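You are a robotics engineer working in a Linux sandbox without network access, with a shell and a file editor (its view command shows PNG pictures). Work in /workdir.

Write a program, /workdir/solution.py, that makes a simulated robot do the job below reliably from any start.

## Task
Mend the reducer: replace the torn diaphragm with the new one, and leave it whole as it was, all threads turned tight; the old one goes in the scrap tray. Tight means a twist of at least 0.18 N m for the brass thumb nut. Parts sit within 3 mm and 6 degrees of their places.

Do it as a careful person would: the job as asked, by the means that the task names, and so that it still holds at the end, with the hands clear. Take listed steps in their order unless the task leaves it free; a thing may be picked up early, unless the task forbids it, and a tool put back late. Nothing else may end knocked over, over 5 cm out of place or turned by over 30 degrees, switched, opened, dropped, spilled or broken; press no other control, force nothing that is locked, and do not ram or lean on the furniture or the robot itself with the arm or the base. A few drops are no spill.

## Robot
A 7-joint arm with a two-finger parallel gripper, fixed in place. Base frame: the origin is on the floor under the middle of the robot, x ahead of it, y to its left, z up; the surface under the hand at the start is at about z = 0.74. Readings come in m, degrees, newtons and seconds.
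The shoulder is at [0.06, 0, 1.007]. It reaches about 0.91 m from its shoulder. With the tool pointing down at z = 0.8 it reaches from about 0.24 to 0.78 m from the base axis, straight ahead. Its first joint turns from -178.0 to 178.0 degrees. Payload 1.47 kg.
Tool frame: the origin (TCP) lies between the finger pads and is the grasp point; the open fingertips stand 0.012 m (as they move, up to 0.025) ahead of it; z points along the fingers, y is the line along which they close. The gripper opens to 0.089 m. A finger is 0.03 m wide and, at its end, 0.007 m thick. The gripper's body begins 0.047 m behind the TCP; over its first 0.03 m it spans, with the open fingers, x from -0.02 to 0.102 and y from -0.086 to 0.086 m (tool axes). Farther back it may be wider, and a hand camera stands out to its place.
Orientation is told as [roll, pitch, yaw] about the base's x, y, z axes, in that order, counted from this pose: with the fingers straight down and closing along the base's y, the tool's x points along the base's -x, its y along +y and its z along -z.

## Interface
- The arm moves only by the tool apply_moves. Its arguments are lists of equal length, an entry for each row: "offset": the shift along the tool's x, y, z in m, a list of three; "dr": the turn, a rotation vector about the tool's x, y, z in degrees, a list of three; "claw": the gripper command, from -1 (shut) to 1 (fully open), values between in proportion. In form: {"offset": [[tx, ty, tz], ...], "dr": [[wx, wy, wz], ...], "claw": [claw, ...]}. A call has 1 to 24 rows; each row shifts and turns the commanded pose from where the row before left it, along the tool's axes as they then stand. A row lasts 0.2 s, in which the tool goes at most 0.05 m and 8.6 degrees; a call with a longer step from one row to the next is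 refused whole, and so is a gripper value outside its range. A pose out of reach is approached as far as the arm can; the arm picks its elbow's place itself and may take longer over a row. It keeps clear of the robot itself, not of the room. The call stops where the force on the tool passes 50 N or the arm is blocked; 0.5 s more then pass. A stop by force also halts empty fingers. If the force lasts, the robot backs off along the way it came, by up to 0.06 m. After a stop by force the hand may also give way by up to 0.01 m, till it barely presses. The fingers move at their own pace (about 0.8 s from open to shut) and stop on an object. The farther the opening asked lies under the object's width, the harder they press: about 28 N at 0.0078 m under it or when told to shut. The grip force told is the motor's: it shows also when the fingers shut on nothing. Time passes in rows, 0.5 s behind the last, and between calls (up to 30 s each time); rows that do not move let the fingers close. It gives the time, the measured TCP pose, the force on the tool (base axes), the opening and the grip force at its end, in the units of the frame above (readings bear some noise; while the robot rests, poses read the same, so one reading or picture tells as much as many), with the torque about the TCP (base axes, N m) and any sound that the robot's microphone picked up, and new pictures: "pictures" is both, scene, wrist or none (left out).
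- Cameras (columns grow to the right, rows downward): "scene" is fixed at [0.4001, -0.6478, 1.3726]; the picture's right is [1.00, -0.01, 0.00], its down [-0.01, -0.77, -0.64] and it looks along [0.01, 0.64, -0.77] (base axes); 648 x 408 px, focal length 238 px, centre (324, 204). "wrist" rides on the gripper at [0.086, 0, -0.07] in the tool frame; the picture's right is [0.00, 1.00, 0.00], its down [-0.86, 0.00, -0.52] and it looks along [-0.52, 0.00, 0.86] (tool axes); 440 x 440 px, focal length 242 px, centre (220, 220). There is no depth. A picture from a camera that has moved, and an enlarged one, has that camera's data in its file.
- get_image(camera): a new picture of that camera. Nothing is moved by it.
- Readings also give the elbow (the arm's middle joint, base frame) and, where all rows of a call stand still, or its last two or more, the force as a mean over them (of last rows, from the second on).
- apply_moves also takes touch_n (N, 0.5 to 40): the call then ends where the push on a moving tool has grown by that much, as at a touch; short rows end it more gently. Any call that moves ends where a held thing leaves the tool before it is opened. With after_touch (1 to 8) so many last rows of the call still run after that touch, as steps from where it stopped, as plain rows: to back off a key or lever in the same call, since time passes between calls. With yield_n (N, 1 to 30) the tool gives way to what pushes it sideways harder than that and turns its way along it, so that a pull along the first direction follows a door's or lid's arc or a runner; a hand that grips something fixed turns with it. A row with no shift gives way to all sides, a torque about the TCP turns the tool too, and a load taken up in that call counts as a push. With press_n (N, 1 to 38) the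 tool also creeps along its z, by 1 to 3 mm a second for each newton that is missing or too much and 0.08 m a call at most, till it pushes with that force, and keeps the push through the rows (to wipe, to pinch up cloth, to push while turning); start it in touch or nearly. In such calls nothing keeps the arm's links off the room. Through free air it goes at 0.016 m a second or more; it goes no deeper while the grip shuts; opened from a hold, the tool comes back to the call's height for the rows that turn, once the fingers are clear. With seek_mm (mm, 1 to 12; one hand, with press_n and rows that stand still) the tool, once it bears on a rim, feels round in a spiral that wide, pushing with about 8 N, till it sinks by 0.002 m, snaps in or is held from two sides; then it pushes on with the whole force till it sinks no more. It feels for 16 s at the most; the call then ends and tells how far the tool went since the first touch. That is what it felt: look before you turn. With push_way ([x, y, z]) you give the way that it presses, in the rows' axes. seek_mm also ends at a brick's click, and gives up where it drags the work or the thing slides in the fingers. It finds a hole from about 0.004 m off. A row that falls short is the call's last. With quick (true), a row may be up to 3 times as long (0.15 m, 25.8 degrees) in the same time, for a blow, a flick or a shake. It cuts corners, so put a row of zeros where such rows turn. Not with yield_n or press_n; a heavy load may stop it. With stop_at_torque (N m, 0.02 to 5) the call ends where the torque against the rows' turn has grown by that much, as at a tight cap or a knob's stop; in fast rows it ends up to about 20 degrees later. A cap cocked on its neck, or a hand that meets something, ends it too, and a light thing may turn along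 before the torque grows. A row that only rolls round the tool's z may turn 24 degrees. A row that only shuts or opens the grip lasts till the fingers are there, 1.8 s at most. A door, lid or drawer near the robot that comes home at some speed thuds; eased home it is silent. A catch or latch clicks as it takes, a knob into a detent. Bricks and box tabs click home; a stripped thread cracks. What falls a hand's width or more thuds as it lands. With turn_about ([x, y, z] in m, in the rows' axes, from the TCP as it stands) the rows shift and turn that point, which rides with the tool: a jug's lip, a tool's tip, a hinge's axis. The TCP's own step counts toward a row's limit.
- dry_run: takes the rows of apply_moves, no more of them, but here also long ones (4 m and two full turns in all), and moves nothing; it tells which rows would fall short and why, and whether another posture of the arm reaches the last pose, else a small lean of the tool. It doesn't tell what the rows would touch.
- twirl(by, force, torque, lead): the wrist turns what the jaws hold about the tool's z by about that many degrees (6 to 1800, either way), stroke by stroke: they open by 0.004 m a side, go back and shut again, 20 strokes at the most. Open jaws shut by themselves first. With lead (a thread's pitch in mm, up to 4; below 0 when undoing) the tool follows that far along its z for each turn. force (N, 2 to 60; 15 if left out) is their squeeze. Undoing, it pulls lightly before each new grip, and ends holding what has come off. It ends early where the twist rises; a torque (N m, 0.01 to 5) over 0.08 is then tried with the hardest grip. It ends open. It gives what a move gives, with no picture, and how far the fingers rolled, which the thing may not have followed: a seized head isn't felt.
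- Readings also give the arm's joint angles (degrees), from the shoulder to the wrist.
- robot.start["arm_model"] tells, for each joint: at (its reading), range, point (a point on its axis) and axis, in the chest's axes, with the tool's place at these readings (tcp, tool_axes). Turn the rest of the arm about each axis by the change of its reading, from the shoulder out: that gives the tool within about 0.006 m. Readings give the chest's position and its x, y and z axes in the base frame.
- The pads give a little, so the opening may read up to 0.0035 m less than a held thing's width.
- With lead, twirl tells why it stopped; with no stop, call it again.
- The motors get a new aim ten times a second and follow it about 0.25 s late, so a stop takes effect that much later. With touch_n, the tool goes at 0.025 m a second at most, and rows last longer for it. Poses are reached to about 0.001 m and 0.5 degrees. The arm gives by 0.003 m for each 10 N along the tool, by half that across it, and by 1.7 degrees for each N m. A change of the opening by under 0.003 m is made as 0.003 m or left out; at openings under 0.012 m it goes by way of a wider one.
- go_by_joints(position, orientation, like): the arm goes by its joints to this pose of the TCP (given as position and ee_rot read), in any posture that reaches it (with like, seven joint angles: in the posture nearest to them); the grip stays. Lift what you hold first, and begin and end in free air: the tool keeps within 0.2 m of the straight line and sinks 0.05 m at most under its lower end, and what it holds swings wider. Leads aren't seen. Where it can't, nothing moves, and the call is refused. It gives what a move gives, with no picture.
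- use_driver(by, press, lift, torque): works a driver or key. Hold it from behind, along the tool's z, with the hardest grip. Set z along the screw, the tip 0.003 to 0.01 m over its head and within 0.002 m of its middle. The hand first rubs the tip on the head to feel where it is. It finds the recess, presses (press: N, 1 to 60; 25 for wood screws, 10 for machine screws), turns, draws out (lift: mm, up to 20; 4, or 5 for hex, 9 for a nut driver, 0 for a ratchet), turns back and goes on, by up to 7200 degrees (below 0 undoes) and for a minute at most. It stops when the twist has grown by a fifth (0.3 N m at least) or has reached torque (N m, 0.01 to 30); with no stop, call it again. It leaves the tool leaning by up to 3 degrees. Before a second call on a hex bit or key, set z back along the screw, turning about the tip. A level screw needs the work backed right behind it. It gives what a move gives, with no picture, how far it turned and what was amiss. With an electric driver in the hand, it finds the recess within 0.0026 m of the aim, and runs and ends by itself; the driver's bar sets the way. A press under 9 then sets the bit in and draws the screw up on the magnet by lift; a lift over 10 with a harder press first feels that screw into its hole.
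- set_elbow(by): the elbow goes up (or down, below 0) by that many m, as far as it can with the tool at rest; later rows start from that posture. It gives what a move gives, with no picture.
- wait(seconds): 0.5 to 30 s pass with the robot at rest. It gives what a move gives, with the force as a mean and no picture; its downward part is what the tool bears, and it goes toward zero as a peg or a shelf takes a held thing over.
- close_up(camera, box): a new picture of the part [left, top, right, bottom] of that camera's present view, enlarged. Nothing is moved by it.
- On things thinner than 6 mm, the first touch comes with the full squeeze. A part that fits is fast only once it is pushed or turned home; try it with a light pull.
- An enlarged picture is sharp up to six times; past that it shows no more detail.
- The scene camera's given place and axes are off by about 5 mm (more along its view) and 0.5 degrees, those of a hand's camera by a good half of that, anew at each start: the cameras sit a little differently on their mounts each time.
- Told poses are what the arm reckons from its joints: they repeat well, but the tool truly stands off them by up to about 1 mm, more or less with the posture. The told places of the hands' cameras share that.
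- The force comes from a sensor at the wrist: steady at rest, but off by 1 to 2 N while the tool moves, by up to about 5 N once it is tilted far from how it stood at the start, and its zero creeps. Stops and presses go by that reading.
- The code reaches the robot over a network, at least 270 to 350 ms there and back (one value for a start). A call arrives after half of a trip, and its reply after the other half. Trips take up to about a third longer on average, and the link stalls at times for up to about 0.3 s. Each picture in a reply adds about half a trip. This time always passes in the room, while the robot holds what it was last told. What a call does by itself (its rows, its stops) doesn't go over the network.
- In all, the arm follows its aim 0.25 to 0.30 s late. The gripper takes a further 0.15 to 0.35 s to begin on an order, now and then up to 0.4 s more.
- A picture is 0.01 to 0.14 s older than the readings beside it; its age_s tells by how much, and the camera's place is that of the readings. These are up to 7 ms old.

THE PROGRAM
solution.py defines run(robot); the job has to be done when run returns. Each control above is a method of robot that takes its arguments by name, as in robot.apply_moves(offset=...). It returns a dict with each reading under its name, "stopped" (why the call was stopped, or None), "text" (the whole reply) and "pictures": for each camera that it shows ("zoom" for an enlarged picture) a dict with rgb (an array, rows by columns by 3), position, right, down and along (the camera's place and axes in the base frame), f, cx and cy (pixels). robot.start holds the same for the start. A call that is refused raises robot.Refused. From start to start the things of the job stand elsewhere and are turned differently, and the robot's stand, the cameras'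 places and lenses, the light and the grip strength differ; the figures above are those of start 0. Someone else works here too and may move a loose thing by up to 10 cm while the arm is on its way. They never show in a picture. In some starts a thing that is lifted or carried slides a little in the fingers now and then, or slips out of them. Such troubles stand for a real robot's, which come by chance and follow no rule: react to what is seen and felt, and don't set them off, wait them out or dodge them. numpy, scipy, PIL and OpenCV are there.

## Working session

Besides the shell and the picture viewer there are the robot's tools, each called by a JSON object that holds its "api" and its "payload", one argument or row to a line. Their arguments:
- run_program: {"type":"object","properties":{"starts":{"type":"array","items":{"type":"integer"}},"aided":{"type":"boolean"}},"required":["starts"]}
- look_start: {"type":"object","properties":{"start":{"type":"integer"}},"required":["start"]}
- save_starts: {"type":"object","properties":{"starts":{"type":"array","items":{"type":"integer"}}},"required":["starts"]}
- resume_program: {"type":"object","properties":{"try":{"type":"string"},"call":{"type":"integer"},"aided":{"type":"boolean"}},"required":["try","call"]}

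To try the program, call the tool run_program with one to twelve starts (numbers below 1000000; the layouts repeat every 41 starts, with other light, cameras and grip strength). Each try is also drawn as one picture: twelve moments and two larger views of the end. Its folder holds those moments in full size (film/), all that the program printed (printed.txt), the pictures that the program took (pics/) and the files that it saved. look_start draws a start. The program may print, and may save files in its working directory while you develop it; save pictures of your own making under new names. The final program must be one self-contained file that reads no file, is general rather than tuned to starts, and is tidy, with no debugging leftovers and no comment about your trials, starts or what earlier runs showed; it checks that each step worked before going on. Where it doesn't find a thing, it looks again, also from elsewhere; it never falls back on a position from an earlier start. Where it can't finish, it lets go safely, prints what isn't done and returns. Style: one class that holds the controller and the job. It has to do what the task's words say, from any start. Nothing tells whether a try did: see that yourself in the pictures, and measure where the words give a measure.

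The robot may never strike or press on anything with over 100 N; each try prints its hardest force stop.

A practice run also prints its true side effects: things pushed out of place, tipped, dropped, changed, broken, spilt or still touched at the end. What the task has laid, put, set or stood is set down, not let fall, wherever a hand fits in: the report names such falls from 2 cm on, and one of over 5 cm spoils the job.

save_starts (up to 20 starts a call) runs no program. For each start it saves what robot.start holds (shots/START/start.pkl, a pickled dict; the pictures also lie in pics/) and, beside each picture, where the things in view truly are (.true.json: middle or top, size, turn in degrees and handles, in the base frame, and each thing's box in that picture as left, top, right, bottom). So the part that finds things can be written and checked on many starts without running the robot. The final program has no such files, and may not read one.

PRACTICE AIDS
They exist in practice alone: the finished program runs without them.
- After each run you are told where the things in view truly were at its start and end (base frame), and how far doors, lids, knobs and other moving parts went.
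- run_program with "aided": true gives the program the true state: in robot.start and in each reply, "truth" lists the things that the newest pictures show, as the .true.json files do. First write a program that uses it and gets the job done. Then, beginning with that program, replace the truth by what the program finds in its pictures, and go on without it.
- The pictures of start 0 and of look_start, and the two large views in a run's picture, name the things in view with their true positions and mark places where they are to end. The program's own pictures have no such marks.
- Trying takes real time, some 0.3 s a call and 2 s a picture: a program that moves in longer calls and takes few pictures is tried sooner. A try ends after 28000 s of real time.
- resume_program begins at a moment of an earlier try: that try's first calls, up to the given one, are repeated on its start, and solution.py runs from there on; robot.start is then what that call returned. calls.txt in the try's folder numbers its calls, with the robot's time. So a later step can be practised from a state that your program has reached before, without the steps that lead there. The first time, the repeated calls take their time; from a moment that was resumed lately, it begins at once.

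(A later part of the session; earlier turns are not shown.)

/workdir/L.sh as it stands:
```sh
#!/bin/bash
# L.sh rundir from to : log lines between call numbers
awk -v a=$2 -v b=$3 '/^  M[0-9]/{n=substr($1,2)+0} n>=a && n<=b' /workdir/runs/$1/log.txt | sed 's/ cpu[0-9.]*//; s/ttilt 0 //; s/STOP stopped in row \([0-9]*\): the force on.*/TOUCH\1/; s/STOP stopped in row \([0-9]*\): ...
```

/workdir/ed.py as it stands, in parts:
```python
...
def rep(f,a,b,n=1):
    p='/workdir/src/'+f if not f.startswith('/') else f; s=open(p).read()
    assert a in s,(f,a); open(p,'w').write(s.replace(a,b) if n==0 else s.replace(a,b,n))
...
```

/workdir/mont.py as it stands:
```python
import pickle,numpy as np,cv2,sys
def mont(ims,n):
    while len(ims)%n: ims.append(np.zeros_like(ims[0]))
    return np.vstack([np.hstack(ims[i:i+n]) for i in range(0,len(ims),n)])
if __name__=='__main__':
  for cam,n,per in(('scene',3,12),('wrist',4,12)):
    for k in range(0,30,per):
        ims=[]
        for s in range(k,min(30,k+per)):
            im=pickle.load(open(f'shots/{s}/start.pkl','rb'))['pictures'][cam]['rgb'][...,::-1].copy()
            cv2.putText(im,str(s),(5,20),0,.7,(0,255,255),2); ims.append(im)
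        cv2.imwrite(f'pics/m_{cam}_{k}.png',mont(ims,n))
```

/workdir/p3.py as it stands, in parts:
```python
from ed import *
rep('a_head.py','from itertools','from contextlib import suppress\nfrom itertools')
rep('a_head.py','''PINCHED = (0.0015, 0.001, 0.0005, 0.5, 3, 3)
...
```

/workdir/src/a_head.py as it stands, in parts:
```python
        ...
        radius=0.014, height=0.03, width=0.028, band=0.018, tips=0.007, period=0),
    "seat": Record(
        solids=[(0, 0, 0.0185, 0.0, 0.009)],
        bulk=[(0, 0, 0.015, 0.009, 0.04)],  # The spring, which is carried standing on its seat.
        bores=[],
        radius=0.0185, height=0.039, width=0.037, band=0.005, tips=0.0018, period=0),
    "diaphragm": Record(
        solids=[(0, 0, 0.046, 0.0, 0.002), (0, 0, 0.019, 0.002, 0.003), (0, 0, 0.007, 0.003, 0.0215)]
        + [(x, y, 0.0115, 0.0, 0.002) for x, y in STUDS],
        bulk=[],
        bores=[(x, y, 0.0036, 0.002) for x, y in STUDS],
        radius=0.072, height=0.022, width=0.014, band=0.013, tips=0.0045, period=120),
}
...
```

```bash
cd /workdir && for s in 11 22; do echo == $s; grep -E "^(STEP|SETBACK|SLIP|NOCOL|CAL|END)" runs/019_start$s/log.txt; done; grep -E "^F" runs/019_start22/log.txt | grep -v calibrate | sed 's/ cpu[0-9.]*//; s/ttilt 0 //; s/, /,/g' | cut -c1-150
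```

```text
== 11
CAL True [-0.6, -1.5, -0.0] [-0.0, 0.3, 0.1] 0.3 base [537.7, -395.4, 739.6] r 0.620
STEP locate new diaphragm call 22 t 38.0
STEP remove far thumb nut call 31 t 62.4
STEP remove left thumb nut call 97 t 206.9
STEP remove right thumb nut call 166 t 356.2
STEP remove cover call 239 t 521.0
STEP remove spring seat call 270 t 595.1
STEP remove_spring spring call 298 t 650.1
STEP remove torn diaphragm call 304 t 660.8
STEP refit new diaphragm call 334 t 724.5
STEP refit spring seat call 359 t 777.3
STEP refit_spring spring call 389 t 833.4
STEP refit cover call 395 t 841.7
STEP refit far thumb nut call 431 t 914.8
STEP refit left thumb nut call 498 t 1074.9
STEP refit right thumb nut call 560 t 1223.4
STEP tighten far thumb nut call 617 t 1361.4
STEP tighten left thumb nut call 629 t 1380.7
STEP tighten right thumb nut call 643 t 1402.0
END t 1425.1
== 22
CAL True [2.4, 0.3, 0.7] [0.1, -0.2, 0.0] 0.1 base [660.2, 51.3, 739.0] r 0.602
STEP locate new diaphragm call 26 t 47.0
STEP remove far thumb nut call 35 t 70.9
STEP remove left thumb nut call 100 t 218.2
STEP remove right thumb nut call 170 t 372.8
STEP remove cover call 239 t 528.3
STEP remove spring seat call 268 t 597.5
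SETBACK something is in the way of the spring seat call 278
STEP remove_spring spring call 306 t 670.0
STEP remove torn diaphragm call 312 t 681.4
STEP refit new diaphragm call 342 t 745.9
STEP refit spring seat call 366 t 796.0
STEP refit_spring spring call 397 t 857.9
STEP refit cover call 403 t 866.1
STEP refit far thumb nut call 439 t 939.7
STEP refit left thumb nut call 500 t 1093.0
STEP refit right thumb nut call 559 t 1240.4
STEP tighten far thumb nut call 619 t 1390.9
STEP tighten left thumb nut call 632 t 1411.5
STEP tighten right thumb nut call 646 t 1433.0
END t 1454.7
F22 examine diaphragm sh 0.67 p[656.9,202.7,739.4] tilt 0.1 ERR [-11.0,6.1,-0.5] yaw -54.8 z[0.74,0.762]
F23 examine diaphragm sh 0.59 p[656.8,202.2,738.8] tilt 0.5 ERR [-11.5,5.1,-1.1] yaw -55.2 z[0.74,0.762]
F24 examine diaphragm sh 0.75 p[656.8,202.2,738.8] tilt 0.2 ERR [-0.4,0.8,-1.2] yaw 0.4 z[0.74,0.762]
F25 settle diaphragm sh 0.75 p[656.8,202.2,738.9] tilt 0.0 ERR [-0.5,0.9,-1.1] yaw 0.4 z[0.74,0.762]
F26 measure nut sh 0.86 p[720.5,51.3,803.2] tilt 0.0 ERR [0.6,1.2,-1.3] z[0.805,0.83]
F27 measure nut sh 0.84 p[721.0,51.2,804.1] tilt 1.1 ERR [0.8,1.1,-0.4] z[0.805,0.83]
F28 settle nut sh 0.81 p[720.5,51.2,803.9] tilt 0.0 ERR [0.6,1.1,-0.6] z[0.805,0.83]
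F29 check_grip nut sh 0.93 p[501.1,-72.9,752.6] tilt 0.1 ERR [-0.1,1.1,-0.9] ttilt 1 z[0.753,0.779] band [0.3,-0.4,15.9] d [0.1,-0.4,0.4] rot [-0.0,-0
F30 measure nut sh 0.91 p[499.9,-74.0,738.4] tilt 0.0 ERR [-0.2,1.0,-1.1] z[0.74,0.765]
F31 measure nut sh 0.91 p[499.3,-74.0,739.1] tilt 1.7 ERR [-0.5,0.9,-0.4] z[0.74,0.765]
F32 settle nut sh 0.93 p[499.8,-74.0,738.9] tilt 0.0 ERR [-0.4,0.9,-0.6] z[0.74,0.765]
F33 measure nut sh 0.91 p[629.9,103.3,803.2] tilt 0.0 ERR [0.1,1.3,-1.3] z[0.805,0.83]
F34 measure nut sh 0.87 p[630.4,103.3,803.8] tilt 1.3 ERR [0.7,1.1,-0.7] z[0.805,0.83]
F35 settle nut sh 0.83 p[629.9,103.2,803.7] tilt 0.0 ERR [0.4,1.1,-0.8] z[0.805,0.83]
F36 check_grip nut sh 0.92 p[495.8,166.4,752.6] tilt 2.0 ERR [-0.1,1.4,-0.9] z[0.754,0.779] band [0.5,-0.2,14.5] d [0.5,-0.2,0.4] rot [-0.0,1.9,0.0]
F37 measure nut sh 0.93 p[495.1,166.7,738.4] tilt 0.0 ERR [-0.6,0.9,-1.1] z[0.74,0.765]
F38 measure nut sh 0.89 p[494.7,166.5,739.0] tilt 1.1 ERR [-0.8,0.9,-0.5] z[0.74,0.765]
F39 settle nut sh 0.89 p[495.1,166.6,738.9] tilt 0.0 ERR [-0.6,0.9,-0.6] z[0.74,0.765]
F40 measure nut sh 0.91 p[630.1,-0.6,803.4] tilt 0.0 ERR [0.1,1.4,-1.1] z[0.805,0.83]
F41 measure nut sh 0.86 p[630.5,-0.7,803.4] tilt 1.2 ERR [0.5,1.2,-1.1] z[0.805,0.83]
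F42 settle nut sh 0.81 p[630.1,-0.7,803.4] tilt 0.0 ERR [0.4,1.2,-1.1] z[0.805,0.83]
F43 check_grip nut sh 0.94 p[561.0,-123.7,752.5] tilt 1.9 ERR [-0.7,1.3,-1.0] z[0.754,0.779] band [-0.1,-0.5,14.8] d [0.4,-0.5,0.4] rot [-0.1,1.9,0.1]
F44 measure nut sh 0.94 p[560.5,-123.8,738.5] tilt 0.0 ERR [0.2,1.2,-1.0] z[0.74,0.765]
F45 measure nut sh 0.91 p[559.8,-123.6,739.2] tilt 1.7 ERR [-0.2,1.3,-0.3] z[0.74,0.765]
F46 settle nut sh 0.92 p[560.4,-123.8,739.1] tilt 0.0 ERR [0.1,1.3,-0.4] z[0.74,0.765]
F47 measure cover sh 0.84 p[660.1,51.5,799.1] tilt 0.0 ERR [0.0,1.5,-1.4] yaw -0.0 z[0.8,0.855]
F48 measure cover sh 0.78 p[660.2,51.5,799.7] tilt 0.3 ERR [0.0,1.4,-0.7] yaw -0.0 z[0.8,0.855]
F49 settle cover sh 0.77 p[660.1,51.5,799.8] tilt 0.0 ERR [0.1,1.5,-0.7] yaw 0.0 z[0.8,0.855]
F50 check_grip cover sh 0.79 p[459.8,46.0,753.3] tilt 0.2 ERR [-0.3,1.2,0.8] yaw 0.2 z[0.753,0.808] band [0.0,-0.0,11.7] d [-0.2,-0.0,-0.3] rot [-0.1,
F51 measure cover sh 0.96 p[460.6,46.7,739.2] tilt 0.0 ERR [-0.6,0.8,-0.3] yaw -0.1 z[0.74,0.795]
F52 measure cover sh 0.87 p[460.7,46.9,739.9] tilt 0.1 ERR [-0.5,1.0,0.4] yaw 0.0 z[0.74,0.795]
F53 settle cover sh 0.83 p[460.6,46.9,739.8] tilt 0.0 ERR [-0.5,0.9,0.3] yaw 0.0 z[0.74,0.795]
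F54 measure seat sh 0.99 p[660.3,51.3,801.0] tilt 0.0 ERR [1.4,1.2,11.5] z[0.801,0.816]
F55 measure seat sh 0.85 p[658.2,51.1,796.5] tilt 10.5 ERR [2.9,1.2,6.7] z[0.801,0.816]
F56 measure seat sh 0.98 p[660.3,51.5,805.4] tilt 0.0 ERR [1.4,1.4,15.9] z[0.801,0.816]
F57 measure seat sh 0.83 p[659.3,51.2,800.3] tilt 1.5 ERR [1.3,1.2,10.8] z[0.801,0.816]
F58 settle seat sh 0.84 p[659.3,51.4,800.4] tilt 0.0 ERR [1.1,1.0,10.9] z[0.801,0.816]
F59 check_grip seat sh 0.88 p[522.8,235.6,754.0] tilt 33.0 ERR [7.6,1.1,9.4] z[0.753,0.769] band [0.1,0.1,22.2] d [-0.1,0.1,-0.0] rot [-0.0,-32.7,-0.0
F60 measure seat sh 1.00 p[533.7,239.7,745.8] tilt 0.0 ERR [0.1,0.8,18.3] z[0.74,0.755]
F61 measure seat sh 0.78 p[533.4,239.9,739.5] tilt 1.7 ERR [0.4,0.8,12.0] z[0.74,0.755]
F62 settle seat sh 0.78 p[533.6,239.9,739.6] tilt 0.0 ERR [0.1,1.0,12.1] z[0.74,0.755]
F63 measure spring sh 1.00 p[533.8,240.5,748.0] tilt 0.0 ERR [0.0,0.6,-1.0] z[0.749,0.779]
F64 measure spring sh 0.95 p[533.7,240.7,748.4] tilt 0.2 ERR [0.0,0.7,-0.6] z[0.749,0.779]
F65 settle spring sh 0.95 p[533.7,240.6,748.4] tilt 0.0 ERR [0.0,0.7,-0.6] z[0.749,0.779]
F66 measure diaphragm sh 0.70 p[659.1,51.7,796.4] tilt 0.0 ERR [0.0,1.6,-1.6] yaw -0.0 z[0.798,0.82]
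F67 measure diaphragm sh 0.70 p[659.1,51.5,796.7] tilt 0.2 ERR [0.1,1.5,-1.4] yaw -0.0 z[0.798,0.82]
F68 settle diaphragm sh 0.66 p[659.2,51.5,796.9] tilt 0.0 ERR [0.1,1.5,-1.1] yaw -0.0 z[0.798,0.82]
F69 check_grip diaphragm sh 0.70 p[735.4,-159.7,757.4] tilt 3.6 ERR [0.3,2.9,-0.8] yaw 1.2 ttilt 2 z[0.757,0.783] band [-0.7,-2.0,15.4] d [0.2,-2.0,-0
F70 check_grip diaphragm sh 0.65 p[735.1,-160.1,756.6] tilt 3.3 ERR [0.2,2.6,-1.7] yaw 1.7 ttilt 2 z[0.757,0.783] band [-0.8,-1.5,16.3] d [-0.1,1.5,0.
F71 check_grip diaphragm sh 0.75 p[734.4,-160.7,756.3] tilt 2.2 ERR [-0.1,2.1,-2.3] yaw 2.3 ttilt 2 z[0.757,0.783] band [-1.1,-1.0,16.5] d [-0.4,2.0,1
F72 check_grip diaphragm sh 0.63 p[733.5,-159.4,756.8] tilt 3.7 ERR [-0.2,2.9,-3.0] yaw 1.3 ttilt 2 z[0.757,0.783] band [-0.9,-1.9,16.0] d [0.2,-0.6,-
F73 measure diaphragm sh 0.76 p[734.5,-162.2,742.8] tilt 0.0 ERR [0.2,1.7,-1.2] yaw 0.0 z[0.744,0.766]
F74 measure diaphragm sh 0.75 p[734.5,-162.3,742.8] tilt 0.1 ERR [0.2,1.6,-1.2] yaw -0.0 z[0.744,0.766]
F75 settle diaphragm sh 0.75 p[734.5,-162.3,742.7] tilt 0.0 ERR [0.2,1.6,-1.3] yaw -0.0 z[0.744,0.766]
F76 measure diaphragm sh 0.78 p[657.1,202.2,738.9] tilt 0.0 ERR [-0.2,0.8,-1.1] yaw 0.5 z[0.74,0.762]
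F77 measure diaphragm sh 0.77 p[657.0,202.3,739.1] tilt 0.0 ERR [-0.2,0.8,-0.9] yaw 0.5 z[0.74,0.762]
F78 settle diaphragm sh 0.77 p[657.0,202.3,739.1] tilt 0.0 ERR [-0.2,0.8,-0.9] yaw 0.5 z[0.74,0.762]
F79 check_grip diaphragm sh 0.64 p[660.5,50.6,824.2] tilt 3.3 ERR [-0.2,1.4,0.4] yaw -3.6 z[0.824,0.847] band [-0.3,0.5,15.6] d [-0.2,0.5,-0.7] rot [-
F80 check_grip diaphragm sh 0.79 p[660.4,51.8,823.5] tilt 0.2 ERR [-0.3,2.0,-0.5] yaw -3.0 z[0.824,0.847] band [-0.3,-0.3,16.3] d [0.0,-0.9,0.8] rot [
F81 check_grip diaphragm sh 0.90 p[659.9,52.2,822.7] tilt 0.7 ERR [-1.0,1.7,-1.3] yaw -2.9 z[0.824,0.847] band [-0.9,-0.3,17.1] d [-0.5,0.0,0.8] rot [
F82 check_grip diaphragm sh 0.62 p[659.3,53.0,823.1] tilt 5.1 ERR [-1.0,1.7,-1.1] yaw -2.1 z[0.824,0.847] band [-0.8,-0.5,16.7] d [0.1,-0.2,-0.4] rot 
F83 check_grip diaphragm sh 0.70 p[661.1,50.3,818.6] tilt 3.9 ERR [-0.2,2.4,-0.2] yaw -3.0 ttilt 1 z[0.818,0.842] band [-0.9,0.6,15.9] d [-0.0,0.8,-1.
F84 check_grip diaphragm sh 0.74 p[660.7,51.6,817.8] tilt 0.6 ERR [-0.5,2.9,-1.2] yaw -2.5 ttilt 1 z[0.818,0.842] band [-1.1,-0.2,16.7] d [-0.3,-0.9,0
F85 check_grip diaphragm sh 0.92 p[660.4,51.9,817.0] tilt 0.1 ERR [-1.0,2.7,-1.9] yaw -2.4 ttilt 1 z[0.818,0.842] band [-1.5,-0.2,17.4] d [-0.3,0.0,0.
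F86 check_grip diaphragm sh 0.74 p[660.2,52.3,816.3] tilt 0.6 ERR [-1.5,2.6,-2.7] yaw -2.3 ttilt 1 z[0.818,0.842] band [-1.9,-0.4,18.1] d [-0.4,-0.1,0
F87 measure diaphragm sh 0.52 p[661.1,51.0,805.6] tilt 0.0 ERR [0.8,0.8,7.6] yaw 0.1 z[0.798,0.82]
F88 measure diaphragm sh 0.68 p[660.6,51.1,797.4] tilt 0.2 ERR [0.3,1.0,-0.6] yaw 0.1 z[0.798,0.82]
F89 settle diaphragm sh 0.68 p[660.6,51.1,797.4] tilt 0.0 ERR [0.3,1.0,-0.6] yaw 0.1 z[0.798,0.82]
F90 measure seat sh 1.00 p[533.8,239.8,739.3] tilt 0.0 ERR [0.2,0.8,11.8] z[0.74,0.755]
F91 measure seat sh 0.73 p[533.4,240.0,739.6] tilt 2.7 ERR [0.6,0.6,12.1] z[0.74,0.755]
F92 settle seat sh 0.76 p[533.7,240.0,739.8] tilt 0.0 ERR [0.2,1.0,12.3] z[0.74,0.755]
F93 check_grip seat sh 0.95 p[660.9,50.8,831.2] tilt 2.6 ERR [-0.8,1.8,10.7] z[0.832,0.848] band [0.2,-0.7,22.3] d [0.1,-0.7,0.4] rot [-0.0,2.5,0.1]
F94 check_grip seat sh 0.86 p[660.3,51.1,825.3] tilt 0.3 ERR [-0.7,1.2,10.8] ttilt 3 z[0.826,0.843] band [0.1,-0.2,22.5] d [-0.1,0.5,0.1] rot [-0.0,0.
F95 measure seat sh 1.00 p[660.4,50.9,799.6] tilt 0.0 ERR [0.4,0.9,10.1] z[0.801,0.816]
F96 measure seat sh 0.84 p[660.2,50.9,800.7] tilt 1.9 ERR [0.9,0.9,11.2] z[0.801,0.816]
F97 settle seat sh 0.81 p[660.4,50.9,800.8] tilt 0.0 ERR [0.5,0.9,11.3] z[0.801,0.816]
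F98 measure spring sh 0.97 p[660.9,50.9,808.4] tilt 0.0 ERR [-0.1,0.9,-1.6] z[0.81,0.84]
F99 measure spring sh 0.96 p[661.0,50.9,809.4] tilt 0.2 ERR [0.0,0.9,-0.6] z[0.81,0.84]
F100 settle spring sh 0.96 p[660.9,50.9,809.3] tilt 0.0 ERR [-0.0,0.9,-0.7] z[0.81,0.84]
F101 measure cover sh 0.95 p[460.8,47.1,739.2] tilt 0.0 ERR [-0.2,1.1,-0.3] yaw -0.0 z[0.74,0.795]
F102 measure cover sh 0.85 p[460.9,47.0,740.0] tilt 0.1 ERR [-0.2,1.1,0.5] yaw 0.0 z[0.74,0.795]
F103 settle cover sh 0.85 p[460.9,47.1,740.0] tilt 0.0 ERR [-0.2,1.1,0.5] yaw 0.0 z[0.74,0.795]
F104 check_grip cover sh 0.79 p[659.7,51.2,851.5] tilt 0.1 ERR [-0.3,1.1,-0.0] yaw -0.1 z[0.851,0.906] band [-0.8,-0.2,12.1] d [-0.4,-0.2,-0.3] rot [-
F105 check_grip cover sh 0.78 p[659.7,50.9,844.9] tilt 0.1 ERR [-0.2,1.9,0.3] yaw -0.1 z[0.845,0.9] band [-0.6,-0.6,11.9] d [0.2,-0.4,-0.2] rot [-0.1,
F106 measure cover sh 0.86 p[660.4,51.4,799.1] tilt 0.0 ERR [0.4,1.3,-1.4] yaw -0.5 z[0.8,0.855]
F107 measure cover sh 0.79 p[660.6,51.4,799.7] tilt 0.2 ERR [0.4,1.2,-0.8] yaw -0.4 z[0.8,0.855]
F108 settle cover sh 0.77 p[660.5,51.3,799.7] tilt 0.0 ERR [0.4,1.2,-0.8] yaw -0.4 z[0.8,0.855]
F109 measure nut sh 0.91 p[500.3,-73.8,738.3] tilt 0.0 ERR [0.1,1.3,-1.2] z[0.74,0.765]
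F110 measure nut sh 0.89 p[499.5,-74.0,739.2] tilt 1.6 ERR [-0.3,1.0,-0.3] z[0.74,0.765]
F111 settle nut sh 0.85 p[500.2,-74.0,739.3] tilt 0.0 ERR [0.0,1.1,-0.2] z[0.74,0.765]
F112 check_grip nut sh 0.91 p[720.7,52.0,825.7] tilt 1.7 ERR [0.5,2.0,-0.8] z[0.827,0.852] band [-0.5,-0.6,14.0] d [-0.3,-0.6,0.2] rot [-0.0,1.9,0.1]
F113 measure nut sh 0.89 p[720.0,51.2,803.7] tilt 0.0 ERR [0.1,1.2,-0.8] z[0.805,0.83]
F114 measure nut sh 0.89 p[719.2,51.3,803.6] tilt 1.8 ERR [-0.3,1.3,-0.9] z[0.805,0.83]
F115 settle nut sh 0.89 p[720.0,51.3,803.7] tilt 0.0 ERR [0.1,1.3,-0.8] z[0.805,0.83]
F116 measure nut sh 0.93 p[495.3,166.6,738.2] tilt 0.0 ERR [-0.4,0.8,-1.3] z[0.74,0.765]
F117 measure nut sh 0.90 p[494.8,166.9,738.7] tilt 1.2 ERR [-0.6,1.1,-0.8] z[0.74,0.765]
F118 settle nut sh 0.90 p[495.2,166.7,738.7] tilt 0.0 ERR [-0.5,0.9,-0.8] z[0.74,0.765]
F119 check_grip nut sh 0.95 p[630.7,103.5,825.4] tilt 1.8 ERR [-0.4,1.5,-1.1] z[0.827,0.852] band [-2.0,-0.3,14.5] d [-0.7,-0.3,-0.1] rot [-0.0,1.9,0.
F120 measure nut sh 0.87 p[630.0,103.1,803.8] tilt 0.0 ERR [0.2,1.1,-0.7] z[0.805,0.83]
F121 measure nut sh 0.86 p[630.1,103.4,804.0] tilt 0.7 ERR [0.5,1.1,-0.6] z[0.805,0.83]
F122 settle nut sh 0.82 p[629.9,103.1,804.0] tilt 0.0 ERR [0.4,1.0,-0.5] z[0.805,0.83]
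F123 measure nut sh 0.91 p[560.3,-123.6,738.5] tilt 0.0 ERR [-0.1,1.4,-1.0] z[0.74,0.765]
F124 measure nut sh 0.89 p[559.5,-123.3,739.3] tilt 1.8 ERR [-0.5,1.5,-0.2] z[0.74,0.765]
F125 settle nut sh 0.96 p[560.3,-123.5,739.4] tilt 0.0 ERR [-0.1,1.5,-0.1] z[0.74,0.765]
F126 check_grip nut sh 0.93 p[631.1,-0.0,824.2] tilt 1.9 ERR [0.7,1.0,-1.3] z[0.825,0.85] band [0.6,-0.5,15.1] d [0.0,-0.5,0.3] rot [-0.0,2.0,0.0]
F127 measure nut sh 0.88 p[630.1,-0.6,803.6] tilt 0.0 ERR [0.1,1.4,-0.9] z[0.805,0.83]
F128 measure nut sh 0.89 p[629.3,-0.8,804.2] tilt 1.8 ERR [0.0,1.3,-0.3] z[0.805,0.83]
F129 settle nut sh 0.90 p[630.0,-0.7,803.9] tilt 0.0 ERR [0.3,1.3,-0.6] z[0.805,0.83]
```

View /workdir/runs/019_start22/film.png

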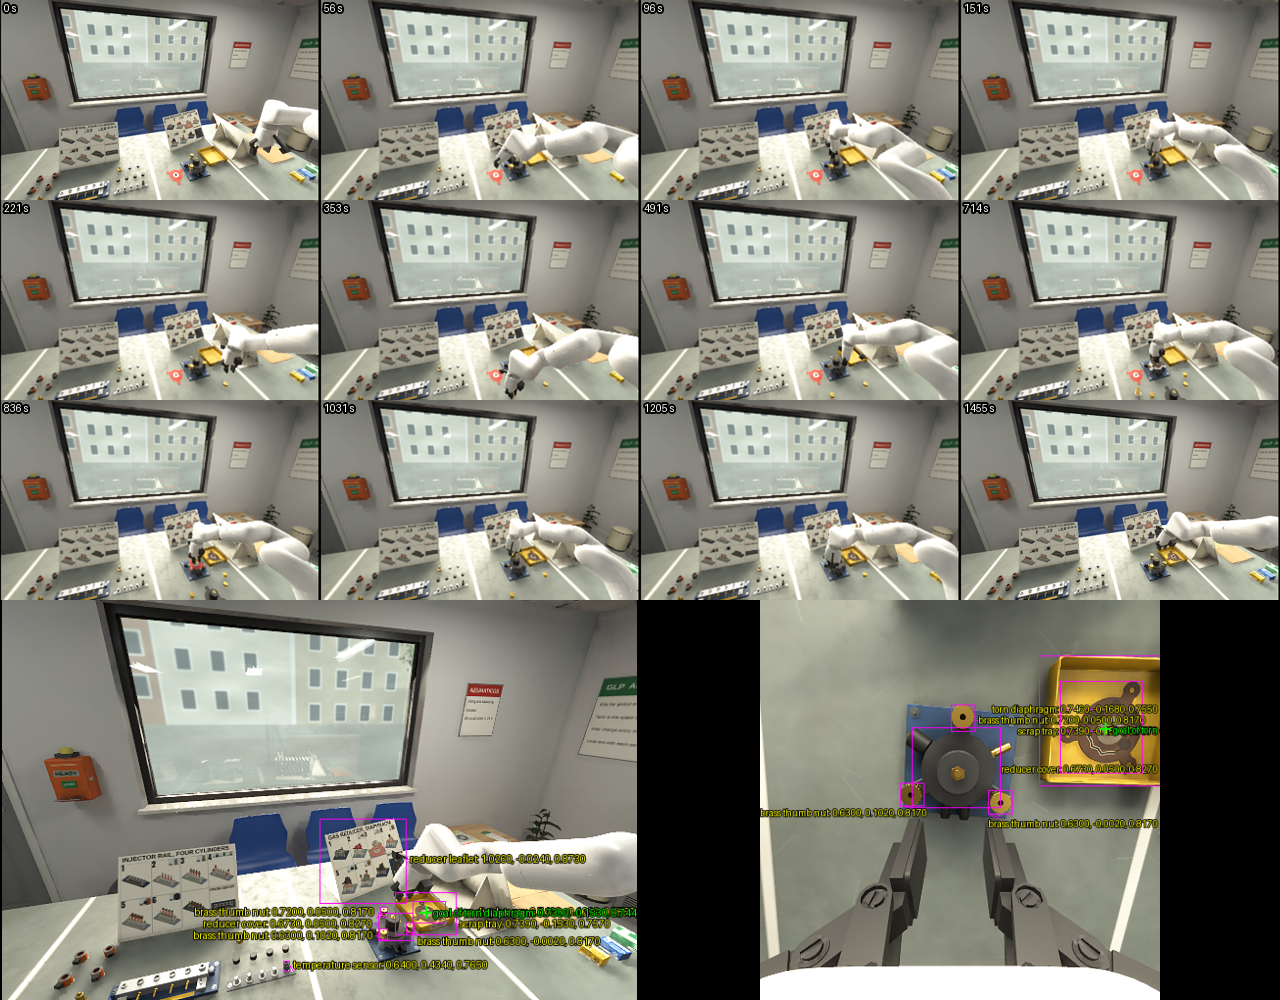

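```bash
cd /workdir && cat v.py off.py; python3 v.py 0.8 3 019_start22 55 59 93 57 && ./L.sh 019_start22 286 306 200; grep -E "^F.* seat" runs/019_start11/log.txt | sed 's/ cpu[0-9.]*//; s/ttilt 0 //; s/, /,/g' | cut -c1-170
```

```text
import sys
from off import *
J=blank(); ims=[]; sc=float(sys.argv[1]); n=int(sys.argv[2])
for a in sys.argv[3:]:
    if not a.isdigit(): run_=a; continue
    d=loadF(run_,int(a))
    for v in d.views: ims.append(draw(J,v,d.part,d.pose,sc,f'{run_[9:]} F{a} {d.share:.2f}'))
cv2.imwrite('pics/a.png',mont(ims,n))
import numpy as np,cv2,pickle,json,glob
src=''.join(open(f).read() for f in sorted(glob.glob('/workdir/src/[a-y]_*.py')))
exec(src)
def blank():
    J=ReducerJob.__new__(ReducerJob); J.mount=np.zeros(7); J.held=None; J.bench=.74; J.shoulder=np.array([.06,0,1.007]); J.parts=[]; J.white_balance=np.ones(3,np.float32); J.opening=.0887; J.tool=np.eye(4); return J
def load(J,f,opening=.0887):
    d=pickle.load(open(f,'rb')); T=np.eye(4); T[:3,:3]=d['R']; T[:3,3]=d['p']; J.tool=T; J.opening=d.get('w',opening)
    return J.make_view(d['pic']),d.get('truth')
def mk(kind,colour='brass',pose=None): return Record(kind=kind,shape=SHAPES[kind],colour=colour,pose=pose,name=kind)
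def draw(J,v,part,pose,sc=2,txt=''):
    im=cv2.resize(np.clip(v.rgb,0,255).astype(np.uint8)[...,::-1].copy(),None,fx=sc,fy=sc,interpolation=cv2.INTER_CUBIC)
    p,t=J.outline(part.shape,pose,v,part.kind=='spring')
    for q in J.project(v,J.apply(pose,p)): cv2.circle(im,tuple(np.round(((q+.5)*sc-.5)*8).astype(int)),8,(0,255,0),-1,cv2.LINE_AA,3)
    cv2.putText(im,txt,(4,16),0,.55,(0,255,255),1,cv2.LINE_AA)
    return im
from mont import mont
np.set_printoptions(precision=4,suppress=True,linewidth=150)
def loadF(run,k):
    d=pickle.load(open(f'/workdir/runs/{run}/F{k:03d}.pkl','rb')); vs=[]
    for v in d['views']:
        v=Record(**v); v.rgb=cv2.imdecode(v.rgb,1).astype(np.float32)/.8
        if v.load: v.load=(SHAPES[d['kind']] if abs(v.load[0]['height']-SHAPES[d['kind']].height)<1e-4 else Record(**v.load[0]),v.load[1])
        vs.append(v)
    d['views']=vs; d['part']=mk(d['kind'],d['colour'],d['pose']); return Record(**d)
M287 t632 reach_down<pick p[.6588,.0514,.8276] r[.0,.2,-145.2] F[-.8,-.1,.3] Mz.01 w.0461 g0 j[7,-4,-26]  
M288 t634 grip<pick p[.6587,.0518,.8276] r[.0,.2,-145.2] F[-.6,-.5,.4] Mz.00 w.0367 g28 j[7,-4,-26]  
M289 t635 feel<pick p[.6587,.0518,.8276] r[.0,.2,-145.2] F[-.6,-.5,.3] Mz.01 w.0367 g28 j[7,-4,-26]  
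M290 t638 pick<take p[.6589,.0517,.8313] r[.0,.2,-145.2] F[-.9,-.2,-.1] Mz.00 w.0367 g28 j[7,-4,-26]  
M291 t640 pick<take p[.6585,.0517,.8355] r[.0,.2,-145.2] F[-.8,-.2,-.2] Mz-.01 w.0367 g28 j[7,-4,-26]  
M292 t643 pick<take p[.6586,.0514,.8402] r[.0,.2,-145.2] F[-.9,-.1,-.3] Mz.00 w.0367 g28 j[7,-4,-27]  
M293 t645 pick<take p[.6585,.0514,.8437] r[.0,.2,-145.2] F[-.9,-.1,-.2] Mz.00 w.0367 g28 j[7,-4,-27]  
M294 t647 pick<take p[.6586,.0513,.856] r[.0,.2,-145.2] F[-.7,-.2,-.2] Mz-.01 w.0367 g28 j[7,-4,-27]  
M295 t652 carry<set_down p[.5244,.2355,.7761] r[-.1,-.1,-152.9] F[-.6,-.4,-.1] Mz.00 w.0367 g28 j[9,-7,4]  
M296 t653 carry<set_down p[.5251,.2369,.7804] r[-.1,-.1,-152.9] F[-.8,-.4,.0] Mz.00 w.0367 g28 j[10,-6,4]  
F59 check_grip seat sh .88 p[522.8,235.6,754.0] tilt 33.0 ERR [7.6,1.1,9.4] z[.753,.769] band [.1,.1,22.2] d [-.1,.1,-.0] rot [-.0,-32.7,-.0]
M298 t656 set_down<park p[.5137,.2303,.7756] r[-.1,33.1,-152.9] F[-2.0,-.3,.4] Mz-.07 w.0367 g28 j[-9,-12,12]  
M299 t658 set_down<park p[.5138,.2304,.7726] r[-.1,33.0,-153.0] F[-1.9,-.4,1.0] Mz-.05 w.0367 g27 j[-9,-12,11] TOUCH5
M300 t660 release<set_down p[.5138,.2304,.7725] r[-.1,33.0,-153.0] F[-1.8,-.4,.8] Mz-.05 w.0455 g0 j[-9,-12,11]  
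M301 t662 travel<measure p[.5136,.2311,.8945] r[-.2,33.0,-153.0] F[-1.9,-.1,.6] Mz-.07 w.0455 g0 j[16,1,-1]  
M302 t664 travel<measure p[.4855,.2152,.895] r[.1,20.5,-153.2] F[-1.6,-.2,.3] Mz-.04 w.0887 g0 j[16,2,-1]  
F60 measure seat sh 1.00 p[533.7,239.7,745.8] tilt .0 ERR [.1,.8,18.3] z[.74,.755]
M304 t666 travel<approach p[.5336,.2394,.8901] r[-.1,-.3,-153.2] F[-.5,-.3,.5] Mz.00 w.0455 g0 j[16,-5,3]  
M305 t670 travel<approach p[.5345,.2395,.8251] r[-.1,-.3,-153.2] F[-.5,-.2,.5] Mz.01 w.0455 g0 j[14,-7,5]  
F61 measure seat sh .78 p[533.4,239.9,739.5] tilt 1.7 ERR [.4,.8,12.0] z[.74,.755]
F62 settle seat sh .78 p[533.6,239.9,739.6] tilt .0 ERR [.1,1.0,12.1] z[.74,.755]
STEP remove_spring spring call 306 t 670.0
F54 measure seat sh 0.99 p[538.0,-395.1,801.2] tilt 0.0 ERR [-0.6,0.7,11.7] z[0.801,0.816]
F55 measure seat sh 0.91 p[538.2,-395.5,801.5] tilt 2.5 ERR [-0.9,0.8,12.0] z[0.801,0.816]
F56 settle seat sh 0.82 p[538.0,-395.2,801.3] tilt 0.0 ERR [-0.5,0.6,11.8] z[0.801,0.816]
F57 check_grip seat sh 0.92 p[619.3,-210.4,754.1] tilt 3.1 ERR [-1.0,0.7,12.6] z[0.754,0.769] band [0.0,-0.7,21.7] d [0.0,-0.7,0.2] rot [-0.0,2.9,0.1]
F58 measure seat sh 1.00 p[617.2,-210.7,740.6] tilt 0.0 ERR [0.1,0.3,13.1] z[0.74,0.755]
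F59 measure seat sh 0.75 p[617.1,-210.5,740.5] tilt 1.5 ERR [0.3,0.3,13.0] z[0.74,0.755]
F60 settle seat sh 0.72 p[617.2,-210.6,740.7] tilt 0.0 ERR [0.1,0.4,13.2] z[0.74,0.755]
F88 measure seat sh 1.00 p[617.2,-210.6,740.5] tilt 0.0 ERR [-0.0,0.5,13.0] z[0.74,0.755]
F89 measure seat sh 0.91 p[617.5,-210.5,740.6] tilt 2.3 ERR [-0.4,0.4,13.1] z[0.74,0.755]
F90 settle seat sh 0.79 p[617.2,-210.5,740.6] tilt 0.0 ERR [-0.0,0.6,13.1] z[0.74,0.755]
F91 check_grip seat sh 0.80 p[540.3,-394.7,831.4] tilt 3.0 ERR [-0.2,1.1,12.9] z[0.83,0.846] band [0.4,-0.5,22.0] d [0.0,-0.5,0.2] rot [-0.0,2.8,0.0]
F92 check_grip seat sh 0.85 p[539.4,-395.9,825.4] tilt 0.9 ERR [-0.1,0.2,11.9] ttilt 3 z[0.824,0.841] band [0.4,-0.3,22.4] d [0.0,0.2,0.4] rot [-0.0,1.0,0.0]
F93 measure seat sh 0.95 p[538.0,-396.1,801.9] tilt 0.0 ERR [-0.5,0.7,12.4] z[0.801,0.816]
F94 measure seat sh 0.89 p[539.4,-396.8,803.6] tilt 3.0 ERR [0.1,0.3,14.1] z[0.801,0.816]
F95 settle seat sh 0.59 p[538.9,-396.8,800.0] tilt 0.0 ERR [0.6,0.7,10.5] z[0.801,0.816]
```

View /workdir/pics/a.png

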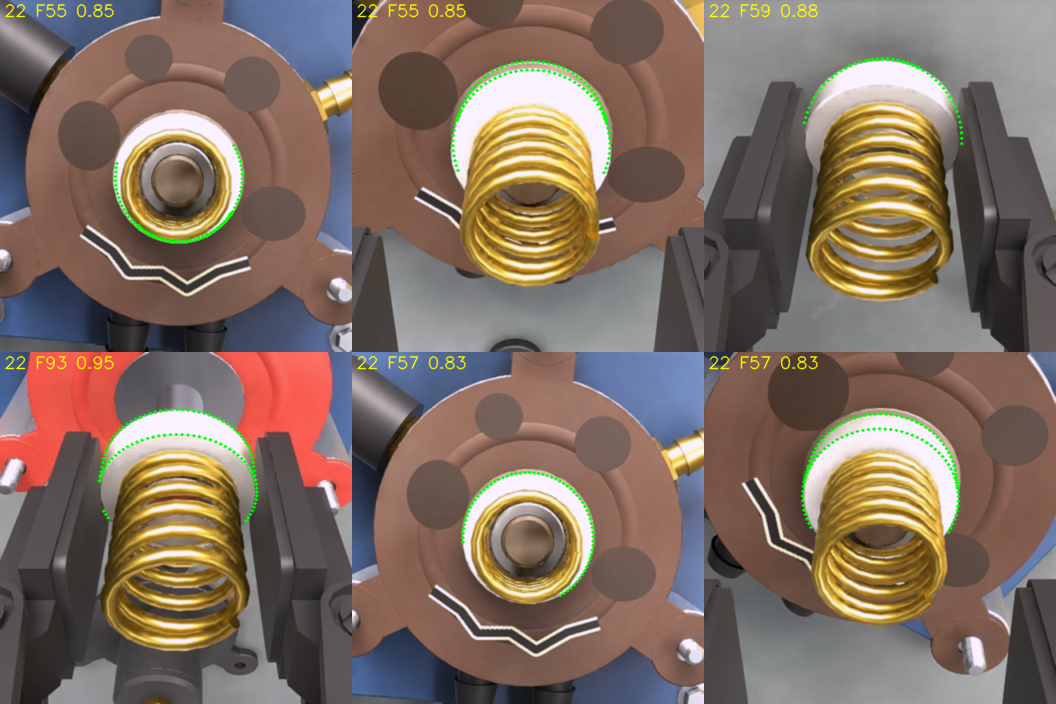

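```bash
cd /workdir && grep -n -A5 '"seat": Record' src_v1/a_head.py; cat ed.py; cat > e9.py <<'EOF'
from ed import *
rep('a_head.py','''    "seat": Record(
        solids=[(0, 0, 0.0185, 0.0, 0.009)],
        bulk=[(0, 0, 0.015, 0.009, 0.04)],  # The spring, which is carried standing on its seat.
        bores=[],
        radius=0.0185, height=0.039, width=0.037, band=0.005, tips=0.0018, period=0),
''','''    "seat": Record(
        solids=[(0, 0, 0.0185, 0.0, 0.009)],
        bulk=[(0, 0, 0.0105, 0.009, 0.015)],
        bores=[(0, 0, 0.0075, 0.015)],
        radius=0.0185, height=0.015, width=0.037, band=0.005, tips=0.0018, period=0),
    "seat with spring": Record(
        solids=[(0, 0, 0.0185, 0.0, 0.009), (0, 0, 0.0138, 0.01, 0.038)],
        bulk=[],
        bores=[],
        radius=0.0185, height=0.039, width=0.037, band=0.005, tips=0.0018, period=0),
''')
EOF
grep -E "^F.* seat" runs/017_start8/log.txt | cut -c1-100;  python3 v.py 0.8 3 017_start8 $(grep -E "^F.* seat" runs/017_start8/log.txt | cut -d' ' -f1 | tr -d F | sed -n '2p;3p;5p;6p')
```

```text
67:    "seat": Record(
68-        solids=[(0, 0, 0.0185, 0.0, 0.009), (0, 0, 0.0105, 0.009, 0.015)],
69-        bores=[(0, 0, 0.0074, 0.015)],
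70-        radius=0.0185, height=0.015, width=0.037, band=0.005, tips=0.0018, period=0),
71-    "diaphragm": Record(
72-        solids=[(0, 0, 0.046, 0.0, 0.002), (0, 0, 0.019, 0.002, 0.003), (0, 0, 0.007, 0.003, 0.0215)]
import re
def rep(f,a,b,n=1):
    p='/workdir/src/'+f if not f.startswith('/') else f; s=open(p).read()
    assert a in s,(f,a); open(p,'w').write(s.replace(a,b) if n==0 else s.replace(a,b,n))
def meth(f,name,new):
    p='/workdir/src/'+f; s=open(p).read()
    m=re.search(r'(    @staticmethod\n)?    def %s\(.*?(?=\n    @staticmethod\n|\n    def |\n    # -----|\Z)'%name,s,re.S); assert m,name
    new=new.strip('\n')
    s=s[:m.start()]+(new+'\n' if new else '')+s[m.end()+(0 if new else 1):]; open(p,'w').write(s.rstrip('\n')+'\n')
F57 measure seat sh 0.95 p[199.5, -659.7, 800.7] tilt 0.0 ERR [-0.6, -1.4, -0.8] ttilt 0 z[0.801, 0.
F58 measure seat sh 0.77 p[199.8, -659.7, 801.1] tilt 0.9 ERR [-0.6, -1.3, -0.4] ttilt 0 z[0.801, 0.
F59 measure seat sh 0.87 p[199.7, -659.7, 800.9] tilt 0.0 ERR [-0.6, -1.2, -0.6] ttilt 0 z[0.801, 0.
F60 check_grip seat sh 0.92 p[-29.3, -544.4, 759.1] tilt 1.4 ERR [-1.7, -0.6, -0.4] ttilt 0 z[0.76, 
F61 measure seat sh 0.86 p[-30.7, -546.0, 739.6] tilt 0.0 ERR [-0.8, -0.9, 0.1] ttilt 0 z[0.74, 0.75
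F62 measure seat sh 0.87 p[-30.6, -546.1, 739.9] tilt 0.2 ERR [-0.8, -0.8, 0.4] ttilt 0 z[0.74, 0.75
F63 measure seat sh 0.89 p[-30.6, -546.1, 739.9] tilt 0.0 ERR [-0.8, -0.8, 0.4] ttilt 0 z[0.74, 0.75
F79 measure seat sh 0.87 p[-30.7, -545.9, 739.6] tilt 0.0 ERR [-1.0, -0.9, 0.1] ttilt 0 z[0.74, 0.75
F80 measure seat sh 0.87 p[-30.6, -545.8, 739.6] tilt 0.2 ERR [-1.0, -0.8, 0.1] ttilt 0 z[0.74, 0.75
F81 measure seat sh 0.87 p[-30.7, -545.9, 739.6] tilt 0.0 ERR [-1.0, -0.8, 0.1] ttilt 0 z[0.74, 0.75
F82 check_grip seat sh 0.92 p[199.1, -659.4, 835.3] tilt 1.6 ERR [-1.0, -0.8, -0.3] ttilt 0 z[0.835,
F83 check_grip seat sh 0.89 p[198.3, -659.4, 825.3] tilt 0.1 ERR [-0.7, -0.6, -0.2] ttilt 1 z[0.825,
F84 measure seat sh 0.94 p[198.9, -659.5, 800.9] tilt 0.0 ERR [-0.7, -1.0, -0.6] ttilt 0 z[0.801, 0.
F85 measure seat sh 0.73 p[199.2, -659.5, 800.7] tilt 1.3 ERR [-0.7, -0.8, -0.8] ttilt 0 z[0.801, 0.
F86 measure seat sh 0.84 p[199.1, -659.5, 800.6] tilt 0.0 ERR [-0.7, -0.8, -0.9] ttilt 0 z[0.801, 0.
```

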